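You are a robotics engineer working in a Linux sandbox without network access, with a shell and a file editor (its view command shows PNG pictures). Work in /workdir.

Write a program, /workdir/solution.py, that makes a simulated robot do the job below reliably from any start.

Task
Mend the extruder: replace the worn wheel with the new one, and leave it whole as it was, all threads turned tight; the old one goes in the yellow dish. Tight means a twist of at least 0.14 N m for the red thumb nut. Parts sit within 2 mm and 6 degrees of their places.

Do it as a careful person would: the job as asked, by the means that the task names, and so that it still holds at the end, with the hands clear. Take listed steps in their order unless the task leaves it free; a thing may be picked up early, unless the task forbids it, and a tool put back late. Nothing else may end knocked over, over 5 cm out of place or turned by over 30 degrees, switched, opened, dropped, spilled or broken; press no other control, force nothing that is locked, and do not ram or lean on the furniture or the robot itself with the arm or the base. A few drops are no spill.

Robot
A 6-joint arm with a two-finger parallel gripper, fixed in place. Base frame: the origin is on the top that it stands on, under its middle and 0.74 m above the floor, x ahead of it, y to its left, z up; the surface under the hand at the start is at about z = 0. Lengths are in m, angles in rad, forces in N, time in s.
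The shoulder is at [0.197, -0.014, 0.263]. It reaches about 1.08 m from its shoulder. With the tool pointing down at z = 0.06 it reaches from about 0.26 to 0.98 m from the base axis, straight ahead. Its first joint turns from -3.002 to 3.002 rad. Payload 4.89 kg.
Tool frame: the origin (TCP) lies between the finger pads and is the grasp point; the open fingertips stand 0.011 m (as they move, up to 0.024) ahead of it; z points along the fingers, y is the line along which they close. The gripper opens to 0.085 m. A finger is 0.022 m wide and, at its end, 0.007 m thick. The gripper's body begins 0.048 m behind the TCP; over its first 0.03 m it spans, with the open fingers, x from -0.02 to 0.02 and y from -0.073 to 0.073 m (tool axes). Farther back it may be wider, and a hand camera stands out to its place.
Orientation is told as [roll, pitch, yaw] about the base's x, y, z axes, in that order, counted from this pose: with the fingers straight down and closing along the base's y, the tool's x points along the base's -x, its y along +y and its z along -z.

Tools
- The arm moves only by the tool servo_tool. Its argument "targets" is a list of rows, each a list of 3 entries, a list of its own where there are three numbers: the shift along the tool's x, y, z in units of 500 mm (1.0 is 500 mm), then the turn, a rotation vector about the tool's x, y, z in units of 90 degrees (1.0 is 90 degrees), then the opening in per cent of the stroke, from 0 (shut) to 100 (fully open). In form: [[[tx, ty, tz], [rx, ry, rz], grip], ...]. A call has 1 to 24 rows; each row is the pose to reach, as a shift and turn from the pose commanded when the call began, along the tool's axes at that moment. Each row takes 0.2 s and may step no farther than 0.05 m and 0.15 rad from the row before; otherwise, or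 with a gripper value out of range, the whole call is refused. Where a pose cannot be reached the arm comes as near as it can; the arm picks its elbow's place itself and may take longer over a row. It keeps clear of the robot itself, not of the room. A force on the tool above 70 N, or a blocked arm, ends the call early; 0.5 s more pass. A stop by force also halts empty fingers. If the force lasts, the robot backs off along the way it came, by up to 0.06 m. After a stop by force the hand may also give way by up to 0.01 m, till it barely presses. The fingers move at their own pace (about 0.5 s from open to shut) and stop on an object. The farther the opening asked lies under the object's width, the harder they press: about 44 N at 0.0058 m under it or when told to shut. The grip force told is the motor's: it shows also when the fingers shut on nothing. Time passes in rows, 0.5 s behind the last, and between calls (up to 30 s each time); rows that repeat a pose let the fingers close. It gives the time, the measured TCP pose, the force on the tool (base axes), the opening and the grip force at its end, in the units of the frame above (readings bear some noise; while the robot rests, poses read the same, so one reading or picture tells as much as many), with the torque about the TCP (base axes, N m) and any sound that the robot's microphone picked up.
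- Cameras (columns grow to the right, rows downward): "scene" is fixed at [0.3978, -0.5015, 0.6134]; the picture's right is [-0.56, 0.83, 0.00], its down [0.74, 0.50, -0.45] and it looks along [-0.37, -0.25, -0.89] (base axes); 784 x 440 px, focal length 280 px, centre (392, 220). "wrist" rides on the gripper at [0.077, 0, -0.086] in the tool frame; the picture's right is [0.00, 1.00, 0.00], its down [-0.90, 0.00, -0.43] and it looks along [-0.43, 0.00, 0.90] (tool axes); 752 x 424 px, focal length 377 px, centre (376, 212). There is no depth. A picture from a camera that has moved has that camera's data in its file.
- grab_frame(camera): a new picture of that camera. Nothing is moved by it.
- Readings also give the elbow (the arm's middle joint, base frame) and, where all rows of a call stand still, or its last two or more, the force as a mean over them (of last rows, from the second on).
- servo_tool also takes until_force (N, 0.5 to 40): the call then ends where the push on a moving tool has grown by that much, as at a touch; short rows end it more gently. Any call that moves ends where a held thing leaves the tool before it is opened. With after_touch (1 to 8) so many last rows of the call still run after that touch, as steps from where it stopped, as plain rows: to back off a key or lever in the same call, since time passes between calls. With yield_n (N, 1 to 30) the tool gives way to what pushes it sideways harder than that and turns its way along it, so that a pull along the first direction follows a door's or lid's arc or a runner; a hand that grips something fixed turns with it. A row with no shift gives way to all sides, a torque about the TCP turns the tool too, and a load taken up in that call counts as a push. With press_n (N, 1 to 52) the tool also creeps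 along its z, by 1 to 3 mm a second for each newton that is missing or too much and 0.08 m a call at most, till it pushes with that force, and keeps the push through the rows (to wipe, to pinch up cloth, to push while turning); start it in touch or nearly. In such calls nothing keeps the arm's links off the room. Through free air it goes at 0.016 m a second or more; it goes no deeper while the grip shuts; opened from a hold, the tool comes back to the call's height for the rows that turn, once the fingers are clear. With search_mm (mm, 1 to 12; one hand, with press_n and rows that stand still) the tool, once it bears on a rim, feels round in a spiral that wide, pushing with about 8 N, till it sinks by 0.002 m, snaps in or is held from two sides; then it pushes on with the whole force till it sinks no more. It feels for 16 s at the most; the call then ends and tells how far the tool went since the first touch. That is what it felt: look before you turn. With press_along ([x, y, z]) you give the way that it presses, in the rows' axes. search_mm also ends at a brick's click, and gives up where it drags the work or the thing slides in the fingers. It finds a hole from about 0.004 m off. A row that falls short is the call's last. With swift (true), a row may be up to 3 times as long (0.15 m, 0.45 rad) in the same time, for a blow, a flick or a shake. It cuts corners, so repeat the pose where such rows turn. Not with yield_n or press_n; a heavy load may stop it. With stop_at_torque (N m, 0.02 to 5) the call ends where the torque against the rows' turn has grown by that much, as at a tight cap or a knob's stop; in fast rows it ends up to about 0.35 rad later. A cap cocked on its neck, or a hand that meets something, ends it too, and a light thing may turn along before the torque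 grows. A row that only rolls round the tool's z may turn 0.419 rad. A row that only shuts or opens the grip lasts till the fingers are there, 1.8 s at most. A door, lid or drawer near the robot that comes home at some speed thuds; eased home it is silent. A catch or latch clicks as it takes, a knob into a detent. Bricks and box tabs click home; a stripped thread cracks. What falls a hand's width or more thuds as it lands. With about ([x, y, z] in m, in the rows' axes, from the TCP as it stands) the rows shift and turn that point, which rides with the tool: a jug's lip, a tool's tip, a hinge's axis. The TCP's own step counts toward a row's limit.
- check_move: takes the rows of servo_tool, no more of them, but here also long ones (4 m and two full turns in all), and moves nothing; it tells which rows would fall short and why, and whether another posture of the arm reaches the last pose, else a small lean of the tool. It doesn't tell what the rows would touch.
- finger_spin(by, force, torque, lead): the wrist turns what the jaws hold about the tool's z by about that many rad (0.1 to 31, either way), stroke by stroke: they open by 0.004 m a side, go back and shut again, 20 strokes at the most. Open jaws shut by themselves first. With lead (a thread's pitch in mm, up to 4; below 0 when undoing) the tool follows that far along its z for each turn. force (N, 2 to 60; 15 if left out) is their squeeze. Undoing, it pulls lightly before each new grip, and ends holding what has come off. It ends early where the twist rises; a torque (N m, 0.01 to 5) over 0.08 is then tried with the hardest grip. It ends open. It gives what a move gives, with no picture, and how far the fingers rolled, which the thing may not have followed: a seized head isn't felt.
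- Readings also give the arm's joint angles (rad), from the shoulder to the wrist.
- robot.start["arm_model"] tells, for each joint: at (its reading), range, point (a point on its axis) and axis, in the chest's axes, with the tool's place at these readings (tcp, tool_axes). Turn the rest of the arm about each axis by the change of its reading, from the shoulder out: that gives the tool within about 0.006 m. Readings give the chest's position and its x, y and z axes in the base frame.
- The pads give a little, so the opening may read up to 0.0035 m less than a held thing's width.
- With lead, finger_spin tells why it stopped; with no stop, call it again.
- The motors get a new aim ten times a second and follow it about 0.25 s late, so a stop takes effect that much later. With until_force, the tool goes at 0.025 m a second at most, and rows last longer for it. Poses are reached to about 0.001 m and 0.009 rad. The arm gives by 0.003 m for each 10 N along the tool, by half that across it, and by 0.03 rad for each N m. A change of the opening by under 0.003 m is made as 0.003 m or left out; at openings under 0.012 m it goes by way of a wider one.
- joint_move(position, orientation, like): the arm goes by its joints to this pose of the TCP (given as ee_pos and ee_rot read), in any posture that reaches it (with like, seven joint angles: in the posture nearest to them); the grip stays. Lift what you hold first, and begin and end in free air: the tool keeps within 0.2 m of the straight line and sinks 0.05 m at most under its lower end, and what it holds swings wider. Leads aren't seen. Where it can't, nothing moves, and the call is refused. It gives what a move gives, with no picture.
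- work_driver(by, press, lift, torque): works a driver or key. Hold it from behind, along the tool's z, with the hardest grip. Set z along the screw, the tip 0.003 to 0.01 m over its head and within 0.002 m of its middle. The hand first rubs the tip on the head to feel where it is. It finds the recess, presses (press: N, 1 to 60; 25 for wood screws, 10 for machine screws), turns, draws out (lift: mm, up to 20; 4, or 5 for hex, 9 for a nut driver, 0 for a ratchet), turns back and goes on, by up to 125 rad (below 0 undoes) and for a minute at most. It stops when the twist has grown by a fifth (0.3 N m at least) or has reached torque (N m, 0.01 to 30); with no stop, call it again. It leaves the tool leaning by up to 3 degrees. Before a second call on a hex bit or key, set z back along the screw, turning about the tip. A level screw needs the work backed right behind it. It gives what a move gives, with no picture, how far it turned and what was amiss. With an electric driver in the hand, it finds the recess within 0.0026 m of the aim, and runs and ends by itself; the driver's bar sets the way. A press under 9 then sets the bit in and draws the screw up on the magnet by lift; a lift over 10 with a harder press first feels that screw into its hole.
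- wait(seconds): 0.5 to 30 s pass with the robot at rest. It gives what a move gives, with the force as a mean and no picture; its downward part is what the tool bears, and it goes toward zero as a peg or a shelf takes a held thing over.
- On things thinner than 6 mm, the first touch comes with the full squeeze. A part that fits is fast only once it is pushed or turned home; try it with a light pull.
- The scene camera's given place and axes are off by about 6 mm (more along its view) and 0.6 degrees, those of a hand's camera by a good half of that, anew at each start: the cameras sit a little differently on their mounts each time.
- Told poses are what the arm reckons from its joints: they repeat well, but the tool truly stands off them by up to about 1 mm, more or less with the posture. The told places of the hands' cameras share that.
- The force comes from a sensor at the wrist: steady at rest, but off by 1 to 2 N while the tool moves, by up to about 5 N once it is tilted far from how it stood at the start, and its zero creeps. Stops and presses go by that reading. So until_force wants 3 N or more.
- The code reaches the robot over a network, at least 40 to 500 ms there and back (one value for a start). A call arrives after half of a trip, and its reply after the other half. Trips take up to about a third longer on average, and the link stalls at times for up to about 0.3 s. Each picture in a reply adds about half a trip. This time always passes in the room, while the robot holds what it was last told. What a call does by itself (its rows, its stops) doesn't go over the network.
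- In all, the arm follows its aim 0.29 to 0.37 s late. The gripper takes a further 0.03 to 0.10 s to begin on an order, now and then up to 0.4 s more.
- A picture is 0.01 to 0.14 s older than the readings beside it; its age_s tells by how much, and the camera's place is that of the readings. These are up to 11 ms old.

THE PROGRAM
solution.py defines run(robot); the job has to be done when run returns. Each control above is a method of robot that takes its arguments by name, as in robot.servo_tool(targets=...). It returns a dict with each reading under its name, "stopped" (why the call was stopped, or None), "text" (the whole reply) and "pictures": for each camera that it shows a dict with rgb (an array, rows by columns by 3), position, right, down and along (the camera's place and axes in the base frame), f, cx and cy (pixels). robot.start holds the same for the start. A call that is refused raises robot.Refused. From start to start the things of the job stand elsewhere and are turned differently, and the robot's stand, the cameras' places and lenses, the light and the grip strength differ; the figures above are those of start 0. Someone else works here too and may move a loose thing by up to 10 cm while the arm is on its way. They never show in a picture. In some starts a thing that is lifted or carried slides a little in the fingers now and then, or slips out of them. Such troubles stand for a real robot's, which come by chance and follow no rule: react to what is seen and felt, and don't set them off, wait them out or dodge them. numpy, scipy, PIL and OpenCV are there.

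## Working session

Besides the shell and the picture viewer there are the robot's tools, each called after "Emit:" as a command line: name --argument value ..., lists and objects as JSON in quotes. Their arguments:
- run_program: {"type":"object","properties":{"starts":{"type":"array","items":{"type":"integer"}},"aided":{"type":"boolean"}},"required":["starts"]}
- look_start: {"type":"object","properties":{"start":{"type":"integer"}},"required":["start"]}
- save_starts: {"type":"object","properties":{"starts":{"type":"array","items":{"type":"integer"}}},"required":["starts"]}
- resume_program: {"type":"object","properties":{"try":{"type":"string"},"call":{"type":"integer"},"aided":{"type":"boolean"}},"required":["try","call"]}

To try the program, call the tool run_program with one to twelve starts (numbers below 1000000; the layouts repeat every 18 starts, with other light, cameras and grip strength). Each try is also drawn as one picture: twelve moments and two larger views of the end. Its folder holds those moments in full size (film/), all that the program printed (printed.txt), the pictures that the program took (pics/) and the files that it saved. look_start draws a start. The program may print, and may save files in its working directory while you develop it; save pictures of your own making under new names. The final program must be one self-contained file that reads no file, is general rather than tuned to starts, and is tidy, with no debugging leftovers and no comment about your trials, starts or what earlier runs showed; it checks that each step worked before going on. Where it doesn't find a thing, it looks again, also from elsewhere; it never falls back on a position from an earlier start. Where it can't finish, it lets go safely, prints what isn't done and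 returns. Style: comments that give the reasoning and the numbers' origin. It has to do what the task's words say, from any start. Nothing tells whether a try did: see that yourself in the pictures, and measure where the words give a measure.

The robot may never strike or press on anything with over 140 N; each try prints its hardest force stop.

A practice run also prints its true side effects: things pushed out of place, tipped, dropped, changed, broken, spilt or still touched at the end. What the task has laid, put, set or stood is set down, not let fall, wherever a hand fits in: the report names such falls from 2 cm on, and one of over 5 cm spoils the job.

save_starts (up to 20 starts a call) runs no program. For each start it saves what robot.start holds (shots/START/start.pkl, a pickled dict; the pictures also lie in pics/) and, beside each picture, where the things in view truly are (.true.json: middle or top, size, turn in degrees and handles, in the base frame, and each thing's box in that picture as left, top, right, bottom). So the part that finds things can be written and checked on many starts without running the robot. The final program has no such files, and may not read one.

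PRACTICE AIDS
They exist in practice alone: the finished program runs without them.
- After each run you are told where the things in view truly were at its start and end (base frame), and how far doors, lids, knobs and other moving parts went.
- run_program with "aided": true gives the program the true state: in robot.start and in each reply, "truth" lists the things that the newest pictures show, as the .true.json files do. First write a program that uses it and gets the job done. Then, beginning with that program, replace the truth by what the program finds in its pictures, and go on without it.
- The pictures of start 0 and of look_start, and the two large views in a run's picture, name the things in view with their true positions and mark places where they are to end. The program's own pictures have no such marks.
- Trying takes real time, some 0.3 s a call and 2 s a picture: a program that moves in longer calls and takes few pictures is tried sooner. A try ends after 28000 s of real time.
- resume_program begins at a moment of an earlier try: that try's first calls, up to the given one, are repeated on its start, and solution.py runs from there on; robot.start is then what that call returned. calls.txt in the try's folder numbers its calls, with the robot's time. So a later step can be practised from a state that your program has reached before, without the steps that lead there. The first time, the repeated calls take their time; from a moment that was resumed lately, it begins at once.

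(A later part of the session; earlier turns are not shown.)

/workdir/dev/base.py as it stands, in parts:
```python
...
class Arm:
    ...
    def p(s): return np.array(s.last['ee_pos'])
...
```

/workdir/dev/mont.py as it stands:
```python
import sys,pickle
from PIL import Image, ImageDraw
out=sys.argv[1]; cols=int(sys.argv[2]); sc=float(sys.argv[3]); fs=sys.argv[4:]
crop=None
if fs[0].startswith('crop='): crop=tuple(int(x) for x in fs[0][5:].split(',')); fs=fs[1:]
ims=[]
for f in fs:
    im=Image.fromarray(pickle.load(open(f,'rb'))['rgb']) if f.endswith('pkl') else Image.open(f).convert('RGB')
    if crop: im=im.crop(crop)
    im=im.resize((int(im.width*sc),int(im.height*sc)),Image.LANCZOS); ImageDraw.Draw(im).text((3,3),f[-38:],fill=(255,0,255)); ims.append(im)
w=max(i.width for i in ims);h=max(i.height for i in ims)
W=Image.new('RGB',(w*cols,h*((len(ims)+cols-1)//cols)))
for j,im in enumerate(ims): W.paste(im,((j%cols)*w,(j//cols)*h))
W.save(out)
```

View /tmp/m1.png

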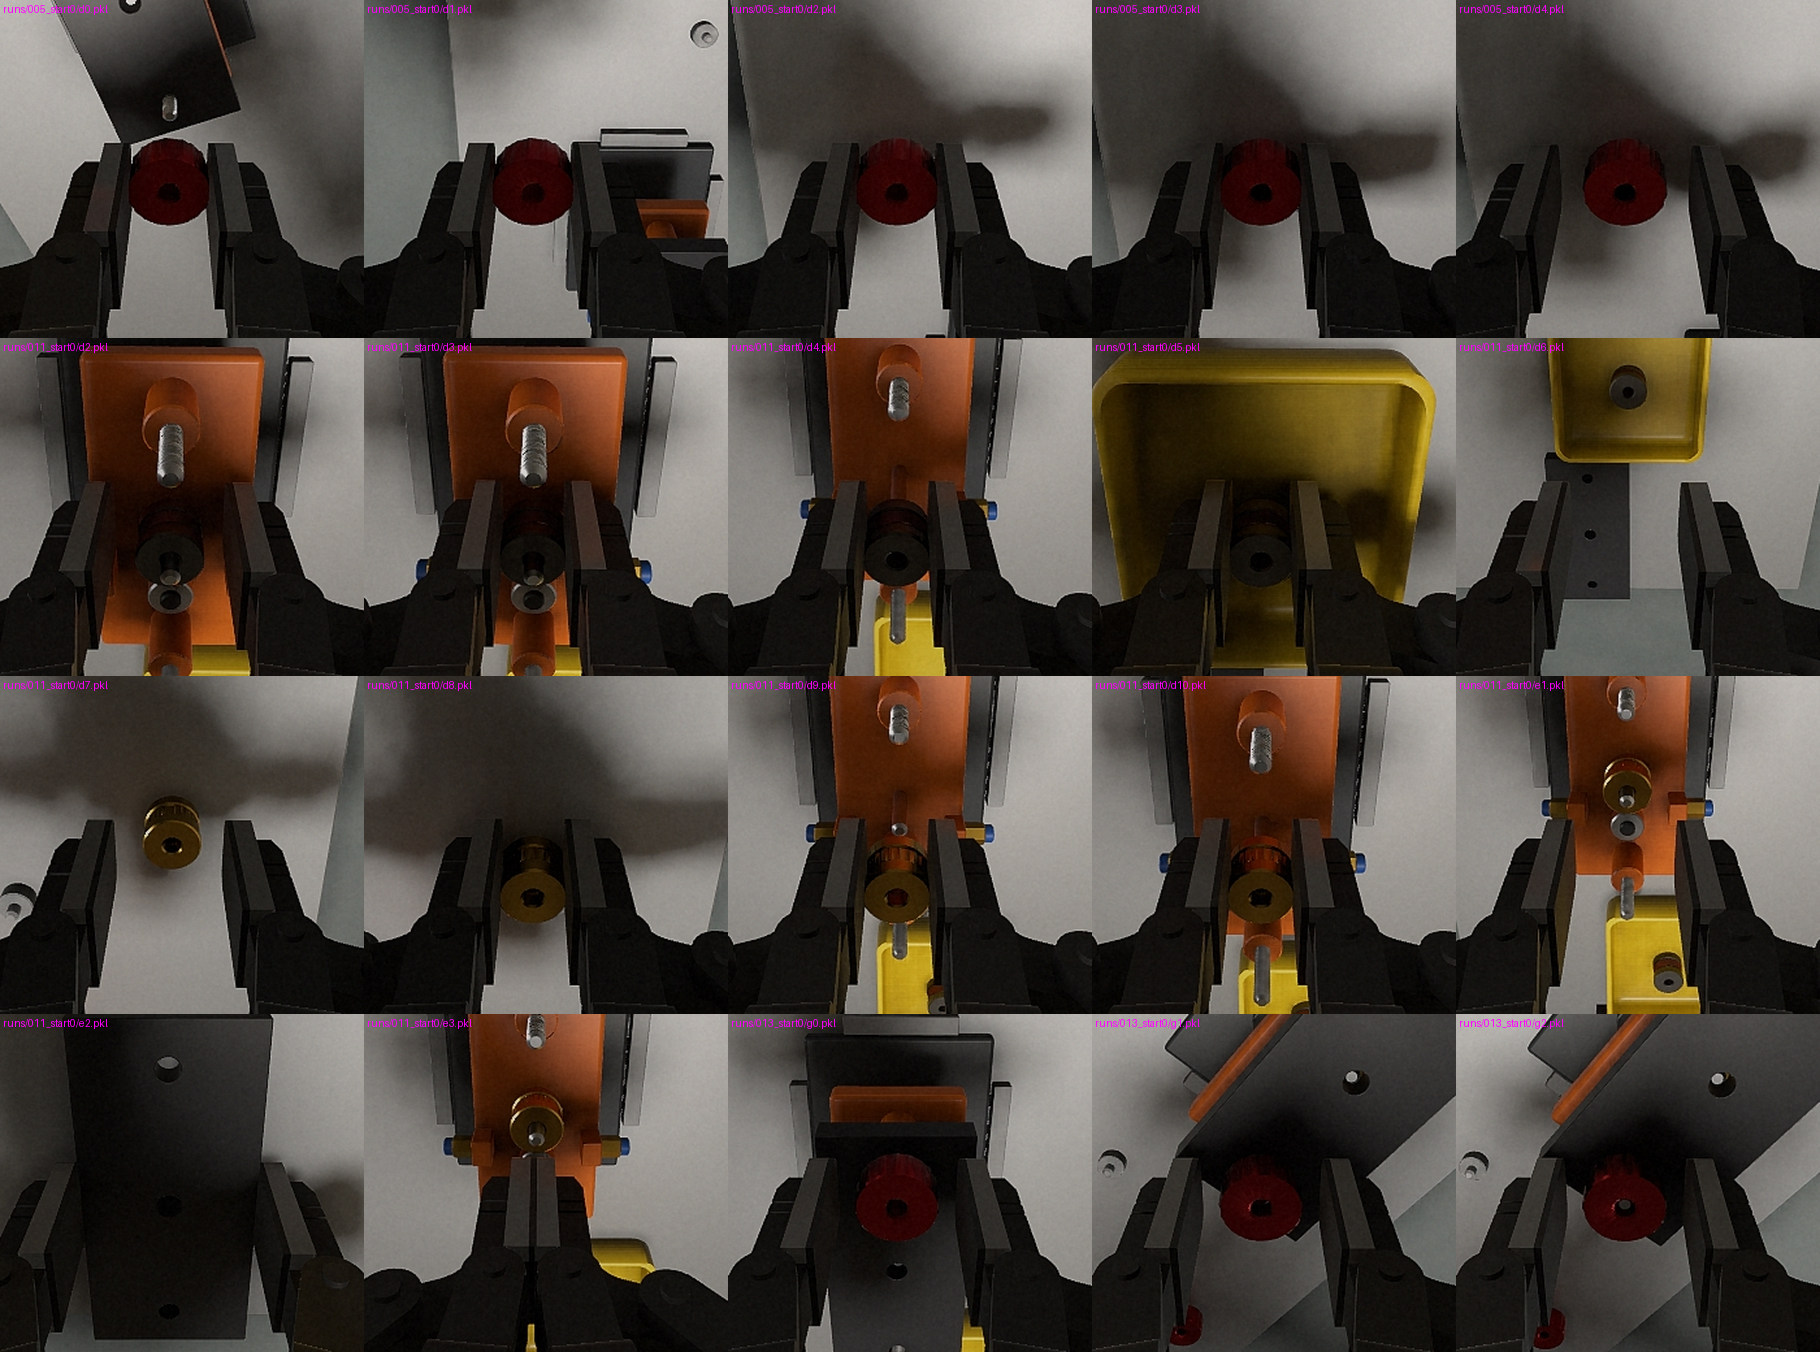

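```bash
cd /workdir; cat > dev/col.py <<'E'
import pickle,numpy as np,cv2,glob
def proj(d,P):
    P=np.asarray(P)-d['position']; z=P@np.array(d['along'])
    return np.stack([d['cx']+d['f']*(P@np.array(d['right']))/z, d['cy']+d['f']*(P@np.array(d['down']))/z],-1)
for run in sorted(glob.glob('runs/014_start*')):
    out={}
    for f in sorted(glob.glob(run+'/[vw]*.pkl'))+[run+'/h2.pkl']:
        d=pickle.load(open(f,'rb')); im=cv2.GaussianBlur(d['rgb'],(0,0),0.8); hsv=cv2.cvtColor(im.astype(np.float32)/255,cv2.COLOR_RGB2HSV)
        for t in d['truth']:
            if t['name'] in('red thumb nut','new wheel','yellow dish','feed scrap'):
                c=t.get('centre') or t['top']; u=proj(d,c); r={'red thumb nut':.007,'new wheel':.005}.get(t['name'],.02)*d['f']/((np.array(c)-d['position'])@np.array(d['along']))
                m=np.zeros(im.shape[:2],np.uint8); cv2.circle(m,(int(u[0]),int(u[1])),int(r),1,-1)
                if 10<u[1]<260: out.setdefault(t['name'],[]).append(hsv[m>0])
        h,s,v=hsv.transpose(2,0,1)
        if '/v' in f: out.setdefault('orange',[]).append(hsv[(h>8)&(h<32)&(s>.45)&(v>.2)&(abs(np.arange(752)[None]-376)<130)&(np.arange(424)[:,None]<200)])
        out.setdefault('bright',[]).append(hsv[(v>np.percentile(v,70))&(s<.25)])
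    print(run)
    for k,v in out.items():
        v=np.concatenate(v); v[:,0]=(v[:,0]+60)%360-60
        print('   ',k[:10].ljust(10),'H',np.round(np.percentile(v[:,0],[5,25,50,75,95])),'S',np.round(np.percentile(v[:,1],[5,25,50,95]),2),'V',np.round(np.percentile(v[:,2],[5,50,95]),2))
d=pickle.load(open(f,'rb')); print({k:v for k,v in d.items() if k not in('rgb','truth')}); print(d['truth'][:3])
E
python3 dev/col.py
```

```text
runs/014_start10
    red thumb  H [-1. -1.  0.  0.  8.] S [0.39 0.81 0.86 0.93] V [0.22 0.47 0.92]
    feed scrap H [52. 55. 58. 59. 60.] S [0.38 0.54 0.59 0.64] V [1. 1. 1.]
    yellow dis H [51. 55. 57. 59. 60.] S [0.38 0.53 0.58 0.65] V [1. 1. 1.]
    orange     H [15. 17. 18. 19. 21.] S [0.48 0.6  0.7  0.86] V [0.28 0.53 0.9 ]
    bright     H [20. 22. 23. 29. 55.] S [0.05 0.11 0.12 0.18] V [0.76 0.91 1.  ]
    new wheel  H [22. 33. 35. 37. 48.] S [0.54 0.71 0.77 0.95] V [0.13 0.47 1.  ]
runs/014_start17
    red thumb  H [-1. -1.  0.  0.  7.] S [0.44 0.82 0.87 0.94] V [0.1  0.36 0.75]
    feed scrap H [51. 53. 54. 56. 60.] S [0.35 0.52 0.56 0.65] V [0.97 1.   1.  ]
    yellow dis H [52. 53. 55. 57. 60.] S [0.33 0.51 0.55 0.61] V [0.98 1.   1.  ]
    orange     H [16. 17. 19. 20. 21.] S [0.49 0.59 0.68 0.87] V [0.24 0.46 0.68]
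    bright     H [24. 27. 29. 32. 51.] S [0.03 0.07 0.08 0.13] V [0.78 0.91 1.  ]
    new wheel  H [34. 36. 36. 37. 39.] S [0.69 0.75 0.79 0.88] V [0.26 0.36 0.74]
runs/014_start2
    red thumb  H [-2. -1. -1.  0.  9.] S [0.31 0.82 0.86 0.92] V [0.18 0.39 0.75]
    feed scrap H [48. 54. 55. 57. 59.] S [0.3  0.47 0.52 0.61] V [0.9  0.98 1.  ]
    yellow dis H [48. 54. 55. 57. 59.] S [0.3  0.46 0.51 0.59] V [0.9  0.99 1.  ]
    orange     H [16. 17. 18. 20. 21.] S [0.49 0.59 0.68 0.87] V [0.24 0.44 0.68]
    bright     H [12. 21. 24. 30. 60.] S [0.   0.05 0.07 0.12] V [0.7  0.89 1.  ]
    new wheel  H [12. 32. 35. 39. 60.] S [0.01 0.62 0.74 0.95] V [0.09 0.46 1.  ]
runs/014_start3
    new wheel  H [26. 35. 36. 37. 39.] S [0.64 0.75 0.79 0.89] V [0.15 0.38 0.94]
    red thumb  H [-1. -1.  0.  0. 13.] S [0.31 0.82 0.85 0.94] V [0.15 0.4  0.77]
    orange     H [18. 19. 20. 21. 26.] S [0.51 0.63 0.72 0.91] V [0.23 0.41 0.72]
    bright     H [28. 30. 31. 32. 34.] S [0.11 0.15 0.16 0.19] V [0.66 0.8  0.98]
    feed scrap H [41. 42. 43. 44. 45.] S [0.68 0.73 0.77 0.85] V [0.8  0.96 1.  ]
    yellow dis H [41. 42. 43. 44. 45.] S [0.67 0.71 0.76 0.85] V [0.79 0.97 1.  ]
runs/014_start4
    new wheel  H [20. 35. 36. 37. 39.] S [0.69 0.76 0.8  0.93] V [0.09 0.35 0.76]
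    red thumb  H [-1. -1.  0.  1. 13.] S [0.21 0.78 0.86 0.95] V [0.13 0.38 0.92]
    feed scrap H [49. 51. 52. 55. 59.] S [0.41 0.56 0.61 0.66] V [0.95 0.98 1.  ]
    yellow dis H [50. 51. 52. 56. 59.] S [0.39 0.55 0.6  0.65] V [0.95 0.98 1.  ]
    orange     H [17. 18. 19. 20. 22.] S [0.49 0.62 0.71 0.88] V [0.22 0.36 0.7 ]
    bright     H [30. 32. 34. 35. 39.] S [0.06 0.09 0.11 0.18] V [0.72 0.87 0.98]
runs/014_start5
    red thumb  H [-3. -2. -1. -1.  5.] S [0.29 0.79 0.84 0.91] V [0.2  0.43 0.69]
    orange     H [16. 19. 21. 22. 29.] S [0.47 0.56 0.69 0.86] V [0.27 0.51 0.89]
    bright     H [ 15.  33.  40. 203. 240.] S [0.01 0.02 0.03 0.06] V [0.65 0.75 0.92]
    new wheel  H [30. 37. 38. 39. 42.] S [0.47 0.72 0.75 0.96] V [0.07 0.36 0.57]
    feed scrap H [42. 43. 43. 44. 45.] S [0.72 0.75 0.77 0.8 ] V [0.58 0.72 0.92]
    yellow dis H [42. 43. 43. 44. 45.] S [0.71 0.75 0.77 0.8 ] V [0.6  0.73 0.92]
runs/014_start6
    red thumb  H [-4. -2. -2.  0.  2.] S [0.23 0.77 0.85 0.94] V [0.18 0.4  0.84]
    feed scrap H [49. 50. 51. 53. 56.] S [0.56 0.6  0.64 0.7 ] V [0.92 0.95 1.  ]
    yellow dis H [49. 50. 51. 53. 56.] S [0.55 0.59 0.63 0.7 ] V [0.92 0.95 1.  ]
    orange     H [14. 16. 17. 19. 20.] S [0.49 0.6  0.68 0.83] V [0.22 0.38 0.71]
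    bright     H [-40. -20.  -9.   7.  35.] S [0.01 0.02 0.03 0.11] V [0.65 0.82 0.99]
    new wheel  H [28. 35. 37. 37. 40.] S [0.68 0.75 0.78 0.95] V [0.1  0.42 0.81]
runs/014_start8
    red thumb  H [-1. -1.  0.  1.  9.] S [0.33 0.81 0.86 0.94] V [0.13 0.36 0.75]
    feed scrap H [59. 60. 60. 60. 60.] S [0.27 0.45 0.5  0.58] V [1. 1. 1.]
    yellow dis H [59. 60. 60. 60. 60.] S [0.26 0.44 0.49 0.56] V [1. 1. 1.]
    orange     H [17. 18. 20. 21. 22.] S [0.48 0.58 0.68 0.89] V [0.24 0.45 0.69]
    bright     H [ 0. 35. 39. 48. 61.] S [0.   0.03 0.06 0.12] V [0.74 0.95 1.  ]
    new wheel  H [22. 36. 37. 40. 60.] S [0.01 0.63 0.73 0.91] V [0.24 0.52 1.  ]
{'position': array([0.6143, 0.0801, 0.3853]), 'right': array([-0.7075, -0.7067,  0.0022]), 'down': array([-0.6375,  0.6395,  0.4297]), 'along': array([-0.3052,  0.3026, -0.903 ]), 'f': 377.2, 'cx': 376.0, 'cy': 212.0, 'age_s': 0.094, 'ee_pos': [0.5594, 0.1342, 0.2995], 'ee_rot': [0.004, 0.0, 2.356], 'width': 0.0853}
[{'name': 'new wheel', 'centre': [0.545, 0.233, 0.017], 'size': [0.018, 0.018, 0.016], 'yaw': -13.0, 'tilt': 0, 'foot_top_z': [0.009, 0.025]}, {'name': 'extruder cover', 'centre': [0.559, 0.134, 0.087], 'size': [0.1, 0.046, 0.009], 'yaw': 45.0, 'tilt': 0, 'foot_top_z': [0.083, 0.092]}, {'name': 'red thumb nut', 'centre': [0.532, 0.108, 0.098], 'size': [0.022, 0.022, 0.013], 'yaw': 45.0, 'tilt': 0, 'foot_top_z': [0.092, 0.105]}]
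```

```bash
cd /workdir; python3 dev/mont.py /tmp/m1.png 4 0.6 runs/014_start{3,4,6,8,10,17}/{h2,v0,v7,w0}.pkl
```

```text
(no output)
```

View /tmp/m1.png

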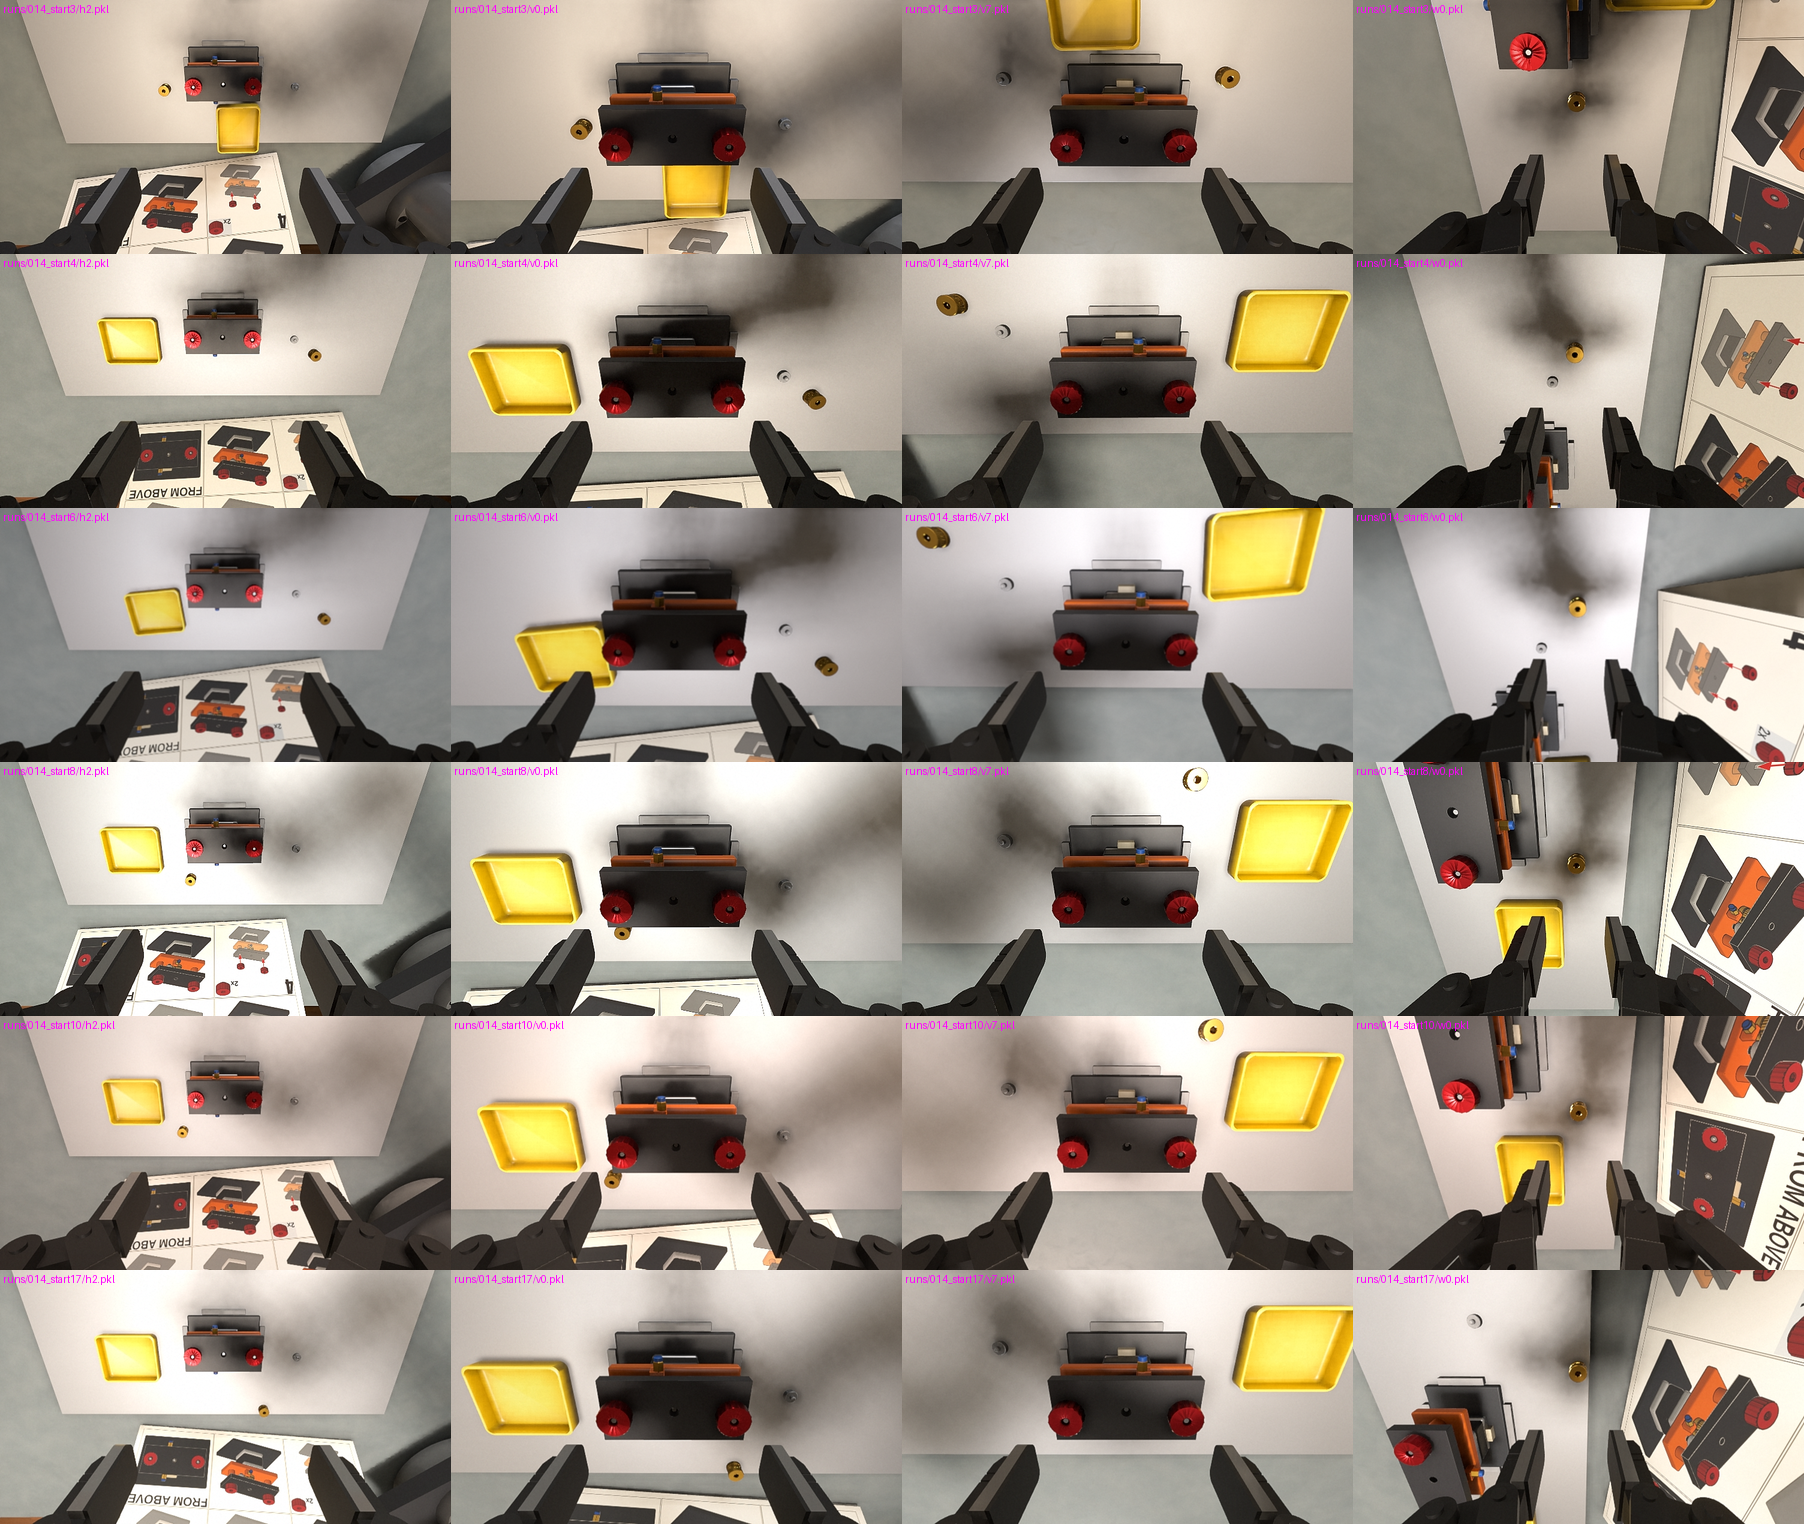

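```bash
cd /workdir; mkdir -p src; cat > src/a_vision.py <<'E'
import itertools
from functools import cached_property

import cv2
import numpy as np
from scipy import ndimage
from scipy.optimize import least_squares
from scipy.spatial.transform import Rotation

UP = np.array([0.0, 0.0, 1.0])
NUT_R, NUT_H = 0.011, 0.013
WHEEL_R, WHEEL_H = 0.009, 0.016
COVER = np.array([0.100, 0.046, 0.009])
STUD_X = 0.038
HUES = {'red': (-1, 9), 'orange': (19, 8), 'brass': (37, 11), 'yellow': (51, 15), 'blue': (215, 25)}


def wrap(angle):
    return (angle + np.pi) % (2 * np.pi) - np.pi


def turn(yaw, pitch=0.0):
    return Rotation.from_euler('ZY', [yaw, pitch]).as_matrix()


def box(low, high):
    return np.array(list(itertools.product(*zip(low, high))), float)


def cylinder(radius, low, high):
    a = np.linspace(0, 2 * np.pi, 36, endpoint=False)
    return np.vstack([np.c_[radius * np.cos(a), radius * np.sin(a), np.full(36, z)] for z in (low, high)])


class Camera:
    def __init__(self, picture, mount):
        told = np.array([picture['right'], picture['down'], picture['along']], float)
        self.position = np.array(picture['position']) + mount[:3] @ told
        self.axes = Rotation.from_rotvec(mount[3:]).as_matrix() @ told
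        self.f, self.centre = picture['f'], np.array([picture['cx'], picture['cy']]) - 0.5

    def depth(self, points):
        return (points - self.position) @ self.axes[2]

    def project(self, points):
        local = (points - self.position) @ self.axes.T
        return self.centre + self.f * local[..., :2] / np.maximum(local[..., 2:], 1e-3)

    def ray(self, pixel):
        pixel = np.asarray(pixel, float)
        return np.concatenate([(pixel - self.centre) / self.f, np.ones_like(pixel[..., :1])], -1) @ self.axes

    def at_height(self, pixel, z):
        ray = self.ray(pixel)
        return self.position + ray * (z - self.position[2]) / np.minimum(ray[..., 2:], -1e-3)


class View:
    def __init__(self, picture, mount=np.zeros(6), fingers=()):
        self.picture, self.camera = picture, Camera(picture, mount)
        self.rgb = cv2.GaussianBlur(np.asarray(picture['rgb'], np.float32) / 255, (0, 0), 0.7)
        self.hidden = np.ones(self.rgb.shape[:2], np.uint8)
        self.hidden[3:-3, 3:-3] = 0
        for solid in fingers:
            self.hidden |= self.cover_of(solid)
        self.maps = {}

    def cover_of(self, solid):
        mask = np.zeros(self.rgb.shape[:2], np.uint8)
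        cv2.fillConvexPoly(mask, cv2.convexHull(np.round(self.camera.project(solid)).clip(-9999, 9999).astype(np.int32)), 1)
        return mask

    def map(self, kind):
        if kind not in self.maps:
            if kind in HUES:
                hue, saturation, value = cv2.split(cv2.cvtColor(self.rgb, cv2.COLOR_RGB2HSV))
                middle, spread = HUES[kind]
                off = np.abs((hue - middle + 180) % 360 - 180)
                chroma = saturation * value / (value + 0.04)
                found = np.clip((chroma - 0.2) / 0.25, 0, 1) * np.clip((spread - off) / 4 + 0.5, 0, 1)
            elif kind == 'dark':
                found = -np.log(self.rgb.min(axis=2) + 0.04)
            else:
                found = np.log(self.rgb.min(axis=2) + 0.04)
            self.maps[kind] = found
        return self.maps[kind]

    def blobs(self, mask, z):
        mask = cv2.morphologyEx(mask.astype(np.uint8), cv2.MORPH_CLOSE, np.ones((3, 3), np.uint8))
        found = []
        for contour in cv2.findContours(mask, cv2.RETR_EXTERNAL, cv2.CHAIN_APPROX_NONE)[0]:
            if len(contour) < 8:
                continue
            hull = cv2.convexHull(contour)[:, 0].astype(np.float32)
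            moments = cv2.moments(hull)
            if moments['m00'] < 4 or self.camera.ray(hull)[:, 2].max() > -0.2:
                continue
            pixel = np.array([moments['m10'], moments['m01']]) / moments['m00']
            place = self.camera.at_height(pixel, z)
            depth = self.camera.depth(place)
            area = (moments['m00'] + cv2.arcLength(hull, True) / 2) * depth / np.linalg.norm(place - self.camera.position)
            found.append({'place': place, 'pixel': pixel, 'hull': hull,
                          'size': 2 * np.sqrt(area / np.pi) * depth / self.camera.f})
        return found


def sample(image, pixels):
    flat = pixels.reshape(1, -1, 2).astype(np.float32)
    values = cv2.remap(image, flat[..., 0], flat[..., 1], cv2.INTER_LINEAR, borderMode=cv2.BORDER_REPLICATE)
    return values.reshape(pixels.shape[:-1] + image.shape[2:])


def trace(view, camera, solid, kind, reach):
    corners = camera.project(solid)
    ring = cv2.convexHull(corners.astype(np.float32), returnPoints=False)[:, 0]
    first, second = ring, np.roll(ring, -1)
    sides = corners[second] - corners[first]
    lengths = np.linalg.norm(sides, axis=1) + 1e-9
    ends = np.cumsum(lengths)
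    along = np.linspace(0, ends[-1], int(np.clip(ends[-1] / 3, 24, 160)), endpoint=False)
    side = np.searchsorted(ends, along, side='right')
    share = 1 - (ends[side] - along) / lengths[side]
    blend = np.zeros((len(side), len(solid)))
    blend[np.arange(len(side)), first[side]] = 1 - share
    blend[np.arange(len(side)), second[side]] += share
    points = camera.project(blend @ solid)
    normals = sides[side][:, ::-1] * [1, -1] / lengths[side, None]
    steps = np.arange(-reach - 2, reach + 2.1, 0.5)
    lines = points[:, None] + normals[:, None] * steps[:, None]
    member, colour = sample(view.map(kind), lines), sample(view.rgb, lines)
    drop = np.clip(member[:, :-8] - member[:, 8:], 0, 0.6)
    slope = np.linalg.norm(colour[:, 5:-3] - colour[:, 3:-5], axis=2)
    level = np.linalg.norm(colour[:, :-8] + colour[:, 8:], axis=2).mean(axis=1, keepdims=True) + 0.1
    score = drop * slope / level * (1 - 0.5 * (steps[4:-4] / reach) ** 2)
    rows, best = np.arange(len(side)), score.argmax(axis=1).clip(1, score.shape[1] - 2)
    before, peak, after = (slope[rows, best + k] for k in (-1, 0, 1))
    offset = steps[4:-4][best] + 0.5 * np.clip((after - before) / (2 * np.maximum(2 * peak - before - after, 1e-6)), -1, 1)
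    edges = points + normals * offset[:, None]
    seen = ~(sample(view.hidden, points) | sample(view.hidden, edges)).astype(bool)
    strength = np.clip(score[rows, best] / 0.02, 0, 1) * (drop[rows, best] > 0.12)
    return blend[seen], normals[seen], edges[seen], strength[seen]


def fit(scene, guess, spread, reaches=(8, 4, 2.5)):
    guess, spread = np.array(guess, float), np.array(spread, float)
    change = np.zeros(len(guess))
    for reach in reaches:
        traces = [trace(*item, reach) for item in scene(guess + change * spread)]

        def misses(trial):
            return [((camera.project(blend @ solid) - edges) * normals).sum(axis=1)
                    for (_, camera, solid, _), (blend, normals, edges, _) in zip(scene(guess + trial * spread), traces)]

        strength = np.concatenate([t[3] for t in traces])
        change = least_squares(lambda trial: np.r_[np.concatenate(misses(trial)) * np.sqrt(strength), trial * 0.5],
                               change, loss='cauchy', f_scale=reach / 4, diff_step=None, max_nfev=15).x
    matched = [float(((np.abs(m) < 1.3) * t[3]).sum() / max(len(m), 12)) for m, t in zip(misses(change), traces)]
    return guess + change * spread, np.array(matched)


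def nut_pairs(view, z):
    spots = [b for b in view.blobs(view.map('red') > 0.4, z) if 0.012 < b['size'] < 0.036]
    pairs = []
    for a, b in itertools.combinations(spots, 2):
        gap = b['place'] - a['place']
        off = abs(np.linalg.norm(gap) - 2 * STUD_X)
        if off < 0.012:
            pairs.append((off, (a['place'] + b['place']) / 2, np.arctan2(gap[1], gap[0]), a['size'], b['size']))
    return sorted(pairs, key=lambda pair: pair[0])
E
cat > dev/t1.py <<'E'
import sys; sys.path.insert(0,'src')
from a_vision import *
import pickle,json,glob,os
for n in range(36):
    if not os.path.exists(f'shots/{n}'): continue
    s=pickle.load(open(f'shots/{n}/start.pkl','rb')); T={}
    for c in ('scene','wrist'):
        for t in json.load(open(f'shots/{n}/pics/000_{c}.true.json'))['things']: T[t['name']]=t
    C=np.array(T['extruder cover']['centre'])
    o=f'{n}'
    for c in ('scene','wrist'):
        v=View(s['pictures'][c]); o+=' | '+c[0]+' '+' '.join('(%.0f e%.0f %.0f %.0f)'%(p[0]*1e3,np.hypot(*(p[1]-C)[:2])*1e3,p[3]*1e3,p[4]*1e3) for p in nut_pairs(v,0.0985)[:4])
        o+=' Y '+' '.join('%.0f/e%.0f'%(b['size']*1e3,np.hypot(*(b['place']-C)[:2])*1e3) for b in v.blobs(v.map('yellow')>0.5,0.025) if 0.05<b['size']<0.13)
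    print(o)
E
python3 dev/t1.py
```

```text
0 | s (1 e2 26 26) (4 e217 20 20) (7 e693 29 35) (11 e224 15 20) Y 96/e153 114/e1320 68/e1119 | w (0 e4 24 24) (1 e181 23 22) (5 e249 19 19) (7 e199 19 23) Y 92/e155
1 | s (1 e8 26 24) (2 e230 17 17) (4 e229 17 12) (7 e705 13 13) Y 93/e153 53/e1755 54/e2224 58/e2306 73/e2495 117/e2802 | w  Y 
2 | s (0 e6 23 22) Y 87/e148 69/e943 | w  Y 70/e141
3 | s (2 e21 25 24) Y 95/e102 116/e1322 125/e2179 54/e2152 | w (0 e2 23 24) Y 
4 | s (4 e240 23 23) (9 e233 23 17) (10 e253 17 17) Y 95/e155 71/e1483 86/e1408 | w  Y 
5 | s (0 e10 26 26) (3 e248 24 24) (6 e238 18 24) (11 e257 19 18) Y 98/e118 104/e1376 100/e1892 123/e1590 | w  Y 
6 | s (0 e238 24 19) (0 e0 24 24) (3 e260 24 24) (8 e247 19 20) Y 93/e131 70/e1844 125/e2276 59/e1916 55/e2623 | w (1 e3 20 19) (1 e243 18 19) Y 87/e126
7 | s (0 e11 22 25) (2 e252 23 19) (4 e271 23 23) (9 e262 19 19) Y 75/e864 93/e118 | w (3 e260 19 18) Y 
8 | s (0 e9 24 23) (9 e345 12 32) Y 87/e144 70/e1852 | w (8 e485 18 33) Y 
9 | s (1 e13 24 26) Y 92/e147 66/e1454 | w (0 e6 22 25) Y 83/e149
10 | s (1 e16 25 24) (9 e493 17 29) (9 e473 19 17) Y 91/e153 90/e1319 60/e2286 | w  Y 92/e149
11 | s (1 e293 14 13) (2 e2 25 24) Y 91/e154 | w  Y 87/e148
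13 | s (1 e44 12 22) (1 e21 23 22) Y 86/e172 72/e990 85/e1726 58/e1925 54/e2112 67/e2353 | w (3 e2 21 24) Y 77/e152
14 | s (1 e330 16 16) (2 e6 25 24) Y 92/e158 | w  Y 89/e155
15 | s (2 e10 20 19) Y 57/e485 77/e529 80/e123 65/e616 86/e904 | w (1 e8 24 24) (1 e287 16 16) Y 92/e128
16 | s (1 e12 23 25) Y 89/e150 | w (0 e2 25 24) Y 95/e152
17 | s (2 e15 23 23) (6 e336 19 22) Y 59/e586 88/e161 55/e1284 65/e1765 65/e1490 92/e707 97/e956 71/e1238 55/e2374 | w  Y 
18 | s (3 e201 22 23) (6 e213 23 17) (8 e250 17 18) Y 93/e156 96/e674 104/e1172 71/e947 100/e1529 51/e1750 53/e1115 87/e1869 78/e1642 62/e1270 53/e1514 | w  Y 
19 | s (1 e9 25 26) (4 e236 15 15) Y 93/e155 | w (12 e345 34 25) Y 89/e149
20 | s (1 e6 23 23) Y 87/e158 66/e790 64/e805 71/e1243 51/e2094 62/e1967 60/e2530 53/e1712 71/e3053 91/e3398 103/e3748 66/e2695 52/e2233 107/e3593 111/e2552 | w (0 e1 23 24) (2 e231 17 18) Y 90/e149
21 | s (1 e12 23 21) Y 52/e263 61/e278 95/e104 89/e1069 | w (1 e4 23 23) (4 e317 13 14) Y 93/e106
22 | s (1 e8 25 24) (4 e496 19 16) Y 93/e153 50/e927 111/e1296 116/e1136 | w (0 e1 24 23) (1 e200 22 22) Y 88/e150
23 | s (0 e4 25 24) (2 e243 22 22) (3 e235 22 14) (10 e256 14 14) Y 98/e113 68/e1612 89/e1348 129/e1613 107/e1861 102/e2373 96/e1968 51/e2116 62/e3307 | w  Y 
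24 | s (3 e268 23 22) Y 92/e136 73/e786 60/e1058 72/e1295 | w  Y 77/e124
25 | s (1 e8 21 21) (4 e286 21 20) Y 93/e126 71/e698 55/e973 | w (1 e245 16 18) Y 88/e123
26 | s (1 e6 24 25) Y 93/e153 | w  Y 87/e146
27 | s (0 e8 24 26) Y 91/e146 | w (1 e8 23 23) Y 92/e157
28 | s (0 e4 26 23) (8 e468 24 32) Y 92/e159 69/e910 105/e1876 82/e1006 117/e3553 51/e2227 61/e3488 | w  Y 93/e148
29 | s (1 e8 23 22) Y 86/e145 76/e2712 71/e2489 | w (1 e1 23 25) (3 e247 16 18) Y 80/e145
31 | s (0 e8 24 22) Y 89/e155 69/e1291 126/e2196 81/e3371 | w  Y 86/e144
32 | s (1 e7 26 24) (8 e882 14 15) Y 91/e149 113/e2297 | w  Y 
33 | s (2 e5 22 25) Y 90/e133 58/e1107 | w  Y 
34 | s (0 e12 23 23) Y 87/e145 60/e1027 | w (2 e2 22 24) Y 85/e150
35 | s (2 e8 25 24) Y 90/e151 | w (0 e4 24 24) Y 94/e148
```

```bash
cd /workdir; cat > dev/t2.py <<'E'
import sys; sys.path.insert(0,'src')
from a_vision import *
import pickle,json,glob,os,time
def model(x, nutz=0.092):
    R=turn(x[2]); o=np.array([x[0],x[1],0])
    out=[((cylinder(NUT_R,nutz,nutz+NUT_H)+[s*STUD_X,0,0])@R.T+o,'red') for s in(-1,1)]
    out.append((box([-.05,-.023,.083],[.05,.023,.092])@R.T+o,'dark'))
    return out
def test(v,C,tag):
    o=tag
    for p in nut_pairs(v,0.0985)[:5]:
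        x,m=fit(lambda x:[(v,v.camera,s,k) for s,k in model(x)],[*p[1][:2],p[2]],[.005,.005,.1],(4,2.5))
        ms=sum(v.cover_of(s) for s,k in model(x)[:2])>0; hsv=cv2.cvtColor(v.rgb,cv2.COLOR_RGB2HSV)
        o+=' (%s %s S%.2f)'%('TRUE' if np.hypot(*(p[1]-C)[:2])<.03 else 'f',np.round(m,2),np.percentile(hsv[...,1][ms],75))
    if o!=tag: print(o)
for run in sorted(glob.glob('runs/014_start*')):
    for h in ('h0','h1','h2','v1'):
        d=pickle.load(open(f'{run}/{h}.pkl','rb')); C=[t['centre'] for t in pickle.load(open(f'{run}/h2.pkl','rb'))['truth'] if t['name']=='extruder cover'][0]
        test(View(d),np.array(C),run[-7:]+h)
for n in range(36):
    if not os.path.exists(f'shots/{n}'): continue
    s=pickle.load(open(f'shots/{n}/start.pkl','rb')); T={}
    for c in ('scene','wrist'):
        for t in json.load(open(f'shots/{n}/pics/000_{c}.true.json'))['things']: T[t['name']]=t
    test(View(s['pictures']['wrist']),np.array(T['extruder cover']['centre']),f'{n}w')
E
python3 dev/t2.py
cat > dev/t3.py <<'E'
import sys; sys.path.insert(0,'src')
from a_vision import *
import pickle,json,glob,os,time
np.set_printoptions(suppress=True,linewidth=200)
def model(x, r=NUT_R):
    R=turn(x[2]); o=np.array([x[0],x[1],0])
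    return [((cylinder(r,.092,.092+NUT_H)+[s*STUD_X,0,0])@R.T+o,'red') for s in(-1,1)]+[(box([-.05,-.023,.083],[.05,.023,.092])@R.T+o,'dark')]
for run in sorted(glob.glob('runs/014_start*')):
    D={h:pickle.load(open(f'{run}/{h}.pkl','rb')) for h in ['h2']+['v%d'%i for i in range(8)]}
    c=[t for t in D['h2']['truth'] if t['name']=='extruder cover'][0]; C=np.array([*c['centre'][:2],np.radians(c['yaw'])])
    print(run)
    for names,k in ((list(D),3),(list(D),2),(['v0','v3','v7'],3),(['h2','v0','v3','v7'],3)):
        V=[View(D[h]) for h in names]; t=time.time()
        def scene(x):
            M=model(x)[:k]; return [(v,cam,s,kk) for v in V for cam in [Camera(v.picture,x[3:9])] for s,kk in M]
        x,m=fit(scene,[*C,0,0,0,0,0,0],[.005,.005,.05,.003,.003,.004,.006,.006,.006],(20,10,4,2.5))
        print('  ',np.round((x[:2]-C[:2])*1e3,2),'%.2f'%np.degrees(x[2]-C[2]),np.round(x[3:6]*1e3,2),np.round(np.degrees(x[6:9]),2),np.round(m.reshape(-1,k).mean(0),2),np.round(m.reshape(-1,k).min(0),2),'%.1fs'%(time.time()-t))
        if k==3 and len(names)>5: pickle.dump(x,open(f'{run}/cal.pk','wb'))
E
python3 dev/t3.py
```

```text
start10h1 (f [0.27 0.26 0.54] S0.65) (TRUE [0.67 0.67 0.4 ] S0.73)
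start10h2 (TRUE [0.47 0.47 0.42] S0.86) (f [0.42 0.29 0.08] S0.64)
start10v1 (TRUE [0.14 0.39 0.57] S0.88) (f [0.67 0.35 0.1 ] S0.66) (f [0.21 0.3  0.08] S0.62)
start17h0 (TRUE [0.46 0.58 0.5 ] S0.73) (f [0.06 0.21 0.15] S0.48)
start17h1 (TRUE [0.88 0.46 0.31] S0.69) (f [0.27 0.18 0.29] S0.64)
start17h2 (f [0.37 0.44 0.1 ] S0.66) (f [0.52 0.43 0.25] S0.60) (TRUE [0.84 0.22 0.62] S0.83) (f [0.47 0.48 0.1 ] S0.63)
start17v1 (f [0.22 0.44 0.16] S0.67) (TRUE [0.96 0.11 0.45] S0.89)
_start2h0 (TRUE [0.46 0.72 0.52] S0.73)
_start2h1 (TRUE [0.83 0.71 0.32] S0.71) (f [0.3  0.26 0.35] S0.63)
_start2h2 (TRUE [0.62 0.53 0.83] S0.88) (f [0.56 0.48 0.07] S0.63) (f [0.5  0.08 0.25] S0.60)
_start2v1 (TRUE [0.39 0.5  0.68] S0.87) (f [0.06 0.41 0.07] S0.61)
_start3h0 (TRUE [0.59 0.69 0.44] S0.81)
_start3h1 (TRUE [0.83 0.75 0.36] S0.77) (f [0.21 0.27 0.44] S0.62)
_start3h2 (TRUE [0.69 0.62 0.61] S0.87)
_start3v1 (TRUE [0.61 0.61 0.7 ] S0.89)
_start4h0 (f [0.03 0.   0.27] S0.53)
_start4h1 (f [0.38 0.5  0.28] S0.66) (TRUE [0.75 0.75 0.37] S0.59)
_start4h2 (TRUE [0.66 0.66 0.66] S0.72) (f [0.41 0.36 0.15] S0.67) (f [0.48 0.33 0.1 ] S0.65) (f [0.6  0.09 0.24] S0.62)
_start4v1 (TRUE [0.47 0.59 0.75] S0.94) (f [0.24 0.14 0.21] S0.69)
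_start5h1 (TRUE [0.67 0.88 0.31] S0.79) (f [0.14 0.17 0.5 ] S0.57)
_start5h2 (TRUE [0.56 0.59 0.7 ] S0.85) (f [0.39 0.31 0.07] S0.56) (f [0.51 0.02 0.22] S0.51)
_start5v1 (TRUE [0.31 0.66 0.58] S0.87) (f [0.22 0.32 0.08] S0.62) (f [0.12 0.35 0.07] S0.58)
_start6h0 (f [0.23 0.22 0.46] S0.58) (TRUE [0.61 0.68 0.29] S0.75)
_start6h1 (TRUE [0.79 0.83 0.24] S0.55) (f [0.45 0.42 0.37] S0.61)
_start6h2 (TRUE [0.62 0.62 0.75] S0.72) (f [0.4  0.26 0.07] S0.61) (f [0.51 0.   0.3 ] S0.57)
_start6v1 (TRUE [0.45 0.62 0.39] S0.93)
_start8h0 (TRUE [0.68 0.72 0.5 ] S0.83)
_start8h1 (TRUE [0.88 0.75 0.46] S0.67) (f [0.37 0.32 0.33] S0.61)
_start8h2 (TRUE [0.71 0.75 0.83] S0.84)
_start8v1 (TRUE [0.62 0.57 0.82] S0.90)
0w (TRUE [0.67 0.67 0.69] S0.77) (f [0.5  0.58 0.09] S0.65) (f [0.5  0.4  0.21] S0.60) (f [0.46 0.54 0.07] S0.62)
3w (TRUE [0.67 0.64 0.52] S0.85)
6w (TRUE [0.94 0.68 0.25] S0.78) (f [0.36 0.33 0.34] S0.58)
7w (f [0.22 0.25 0.35] S0.63)
8w (f [0.28 0.26 0.27] S0.58)
9w (TRUE [0.84 0.72 0.36] S0.86)
13w (TRUE [0.67 0.6  0.49] S0.85)
15w (TRUE [0.56 0.67 0.55] S0.85) (f [0.13 0.09 0.47] S0.59)
16w (TRUE [0.6  0.58 0.54] S0.83)
19w (f [0.09 0.17 0.06] S0.50)
20w (TRUE [0.63 0.58 0.56] S0.82) (f [0.14 0.15 0.34] S0.60)
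21w (TRUE [0.62 0.44 0.53] S0.77) (f [0.12 0.   0.06] S0.48)
22w (TRUE [0.54 0.46 0.67] S0.78) (f [0.62 0.61 0.21] S0.63)
25w (f [0.   0.58 0.33] S0.62)
27w (TRUE [0.52 0.38 0.46] S0.82)
29w (TRUE [0.65 0.63 0.45] S0.82) (f [0.41 0.31 0.33] S0.63)
34w (TRUE [0.29 0.56 0.44] S0.83)
35w (TRUE [0.63 0.6  0.52] S0.84)
runs/014_start10
   [-0.29  0.46] 0.08 [-0.83  4.37 -7.64] [ 0.03 -0.31  0.28] [0.63 0.61 0.66] [0.54 0.56 0.57] 0.4s
   [-0.38  0.45] -0.39 [-0.24  4.51 -8.11] [-0.08 -0.12 -0.1 ] [0.62 0.61] [0.51 0.51] 0.2s
   [-0.29  0.51] -0.15 [-0.3   4.03 -7.64] [ 0.11 -0.14  0.12] [0.64 0.6  0.57] [0.55 0.54 0.56] 0.2s
   [-0.28  0.51] -0.15 [-0.76  4.28 -7.66] [ 0.03 -0.29  0.09] [0.64 0.63 0.59] [0.55 0.54 0.56] 0.2s
runs/014_start17
   [-0.31  0.15] 0.09 [ 1.38 -2.3   8.75] [-0.06 -0.01  0.26] [0.61 0.57 0.64] [0.55 0.51 0.53] 0.4s
   [-0.36  0.14] -0.01 [ 1.36 -2.46  8.38] [-0.02 -0.02  0.2 ] [0.62 0.58] [0.5  0.53] 0.2s
   [-0.27  0.12] -0.16 [ 1.32 -2.07  8.65] [-0.16 -0.02  0.02] [0.62 0.56 0.58] [0.52 0.52 0.57] 0.2s
   [-0.26  0.12] -0.13 [ 1.35 -2.33  8.71] [-0.07 -0.    0.04] [0.62 0.59 0.64] [0.52 0.52 0.57] 0.2s
runs/014_start2
   [ 0.84 -0.03] -0.07 [-1.22 -0.16 -2.  ] [ 0.23 -0.04 -0.05] [0.59 0.58 0.66] [0.52 0.5  0.52] 0.4s
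   [ 0.69 -0.05] -0.71 [-0.32  0.32 -2.4 ] [ 0.    0.24 -0.6 ] [0.56 0.57] [0.34 0.52] 0.2s
   [ 0.78 -0.04] -0.11 [-0.93 -0.07 -1.97] [ 0.2   0.05 -0.08] [0.61 0.56 0.59] [0.55 0.54 0.57] 0.2s
   [ 0.78 -0.05] -0.14 [-1.26 -0.23 -1.97] [ 0.25 -0.07 -0.11] [0.6  0.56 0.64] [0.55 0.52 0.57] 0.2s
runs/014_start3
   [-0.14  0.06] -0.05 [ 2.64 -0.64 -0.17] [-0.17  0.    0.02] [0.6  0.62 0.65] [0.51 0.55 0.57] 0.4s
   [-0.2  0.1] -0.18 [ 2.75 -0.49 -0.57] [-0.23  0.02 -0.08] [0.6  0.62] [0.52 0.56] 0.2s
   [-0.05 -0.07] -0.07 [ 2.21 -0.03 -0.18] [-0.37 -0.12 -0.03] [0.61 0.61 0.57] [0.54 0.57 0.57] 0.2s
   [-0.05 -0.07] -0.02 [ 2.36 -0.43 -0.11] [-0.23 -0.07  0.01] [0.6  0.63 0.59] [0.54 0.57 0.57] 0.2s
runs/014_start4
   [0.22 0.57] 0.08 [ 2.59 -1.05 -0.92] [ 0.42 -0.26  0.12] [0.55 0.61 0.6 ] [0.34 0.57 0.49] 0.4s
   [0.23 0.52] 0.11 [ 2.57 -1.04 -1.51] [ 0.39 -0.26  0.16] [0.54 0.61] [0.33 0.51] 0.2s
   [0.1  0.47] 0.02 [ 2.59  0.17 -1.02] [ 0.02 -0.27 -0.02] [0.61 0.61 0.59] [0.56 0.57 0.59] 0.2s
   [0.1  0.47] 0.04 [ 2.95 -0.72 -0.92] [ 0.32 -0.14  0.03] [0.59 0.63 0.61] [0.55 0.57 0.59] 0.2s
runs/014_start5
   [0.42 0.06] 0.01 [ 0.45  1.76 -1.81] [ 0.33 -0.22  0.12] [0.61 0.6  0.64] [0.55 0.46 0.57] 0.4s
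   [0.35 0.09] 0.15 [ 0.35  1.97 -1.98] [ 0.23 -0.27  0.23] [0.63 0.62] [0.56 0.5 ] 0.2s
   [0.42 0.01] -0.03 [ 0.84  2.14 -2.05] [ 0.21 -0.12  0.08] [0.6  0.55 0.58] [0.56 0.52 0.57] 0.2s
   [0.41 0.01] -0.05 [ 0.43  1.99 -2.02] [ 0.26 -0.25  0.04] [0.61 0.53 0.6 ] [0.55 0.48 0.57] 0.2s
runs/014_start6
   [ 0.43 -0.08] 0.00 [ 2.27  0.11 -2.59] [0.28 0.23 0.29] [0.56 0.59 0.61] [0.15 0.53 0.46] 0.4s
   [ 0.41 -0.  ] -0.10 [ 2.45  0.53 -2.97] [0.1  0.29 0.22] [0.58 0.61] [0.14 0.52] 0.2s
   [ 0.35 -0.09] -0.09 [ 2.25  1.29 -2.72] [-0.13  0.24  0.18] [0.65 0.57 0.55] [0.56 0.55 0.53] 0.2s
   [ 0.35 -0.1 ] -0.05 [ 2.16  0.12 -2.55] [0.26 0.21 0.2 ] [0.68 0.59 0.6 ] [0.58 0.55 0.52] 0.2s
runs/014_start8
   [ 0.81 -0.1 ] 0.09 [ 1.99 -0.94 -0.56] [-0.04  0.12  0.07] [0.62 0.61 0.67] [0.51 0.49 0.55] 0.4s
   [ 0.71 -0.04] -0.43 [ 2.94 -0.23 -1.11] [-0.31  0.41 -0.36] [0.6  0.58] [0.48 0.44] 0.2s
   [0.76 0.  ] 0.10 [ 2.45 -0.14 -0.59] [-0.3   0.28  0.1 ] [0.64 0.59 0.6 ] [0.59 0.51 0.55] 0.2s
   [ 0.78 -0.01] 0.09 [ 2.08 -0.99 -0.51] [-0.02  0.15  0.07] [0.66 0.63 0.66] [0.54 0.52 0.55] 0.2s
```

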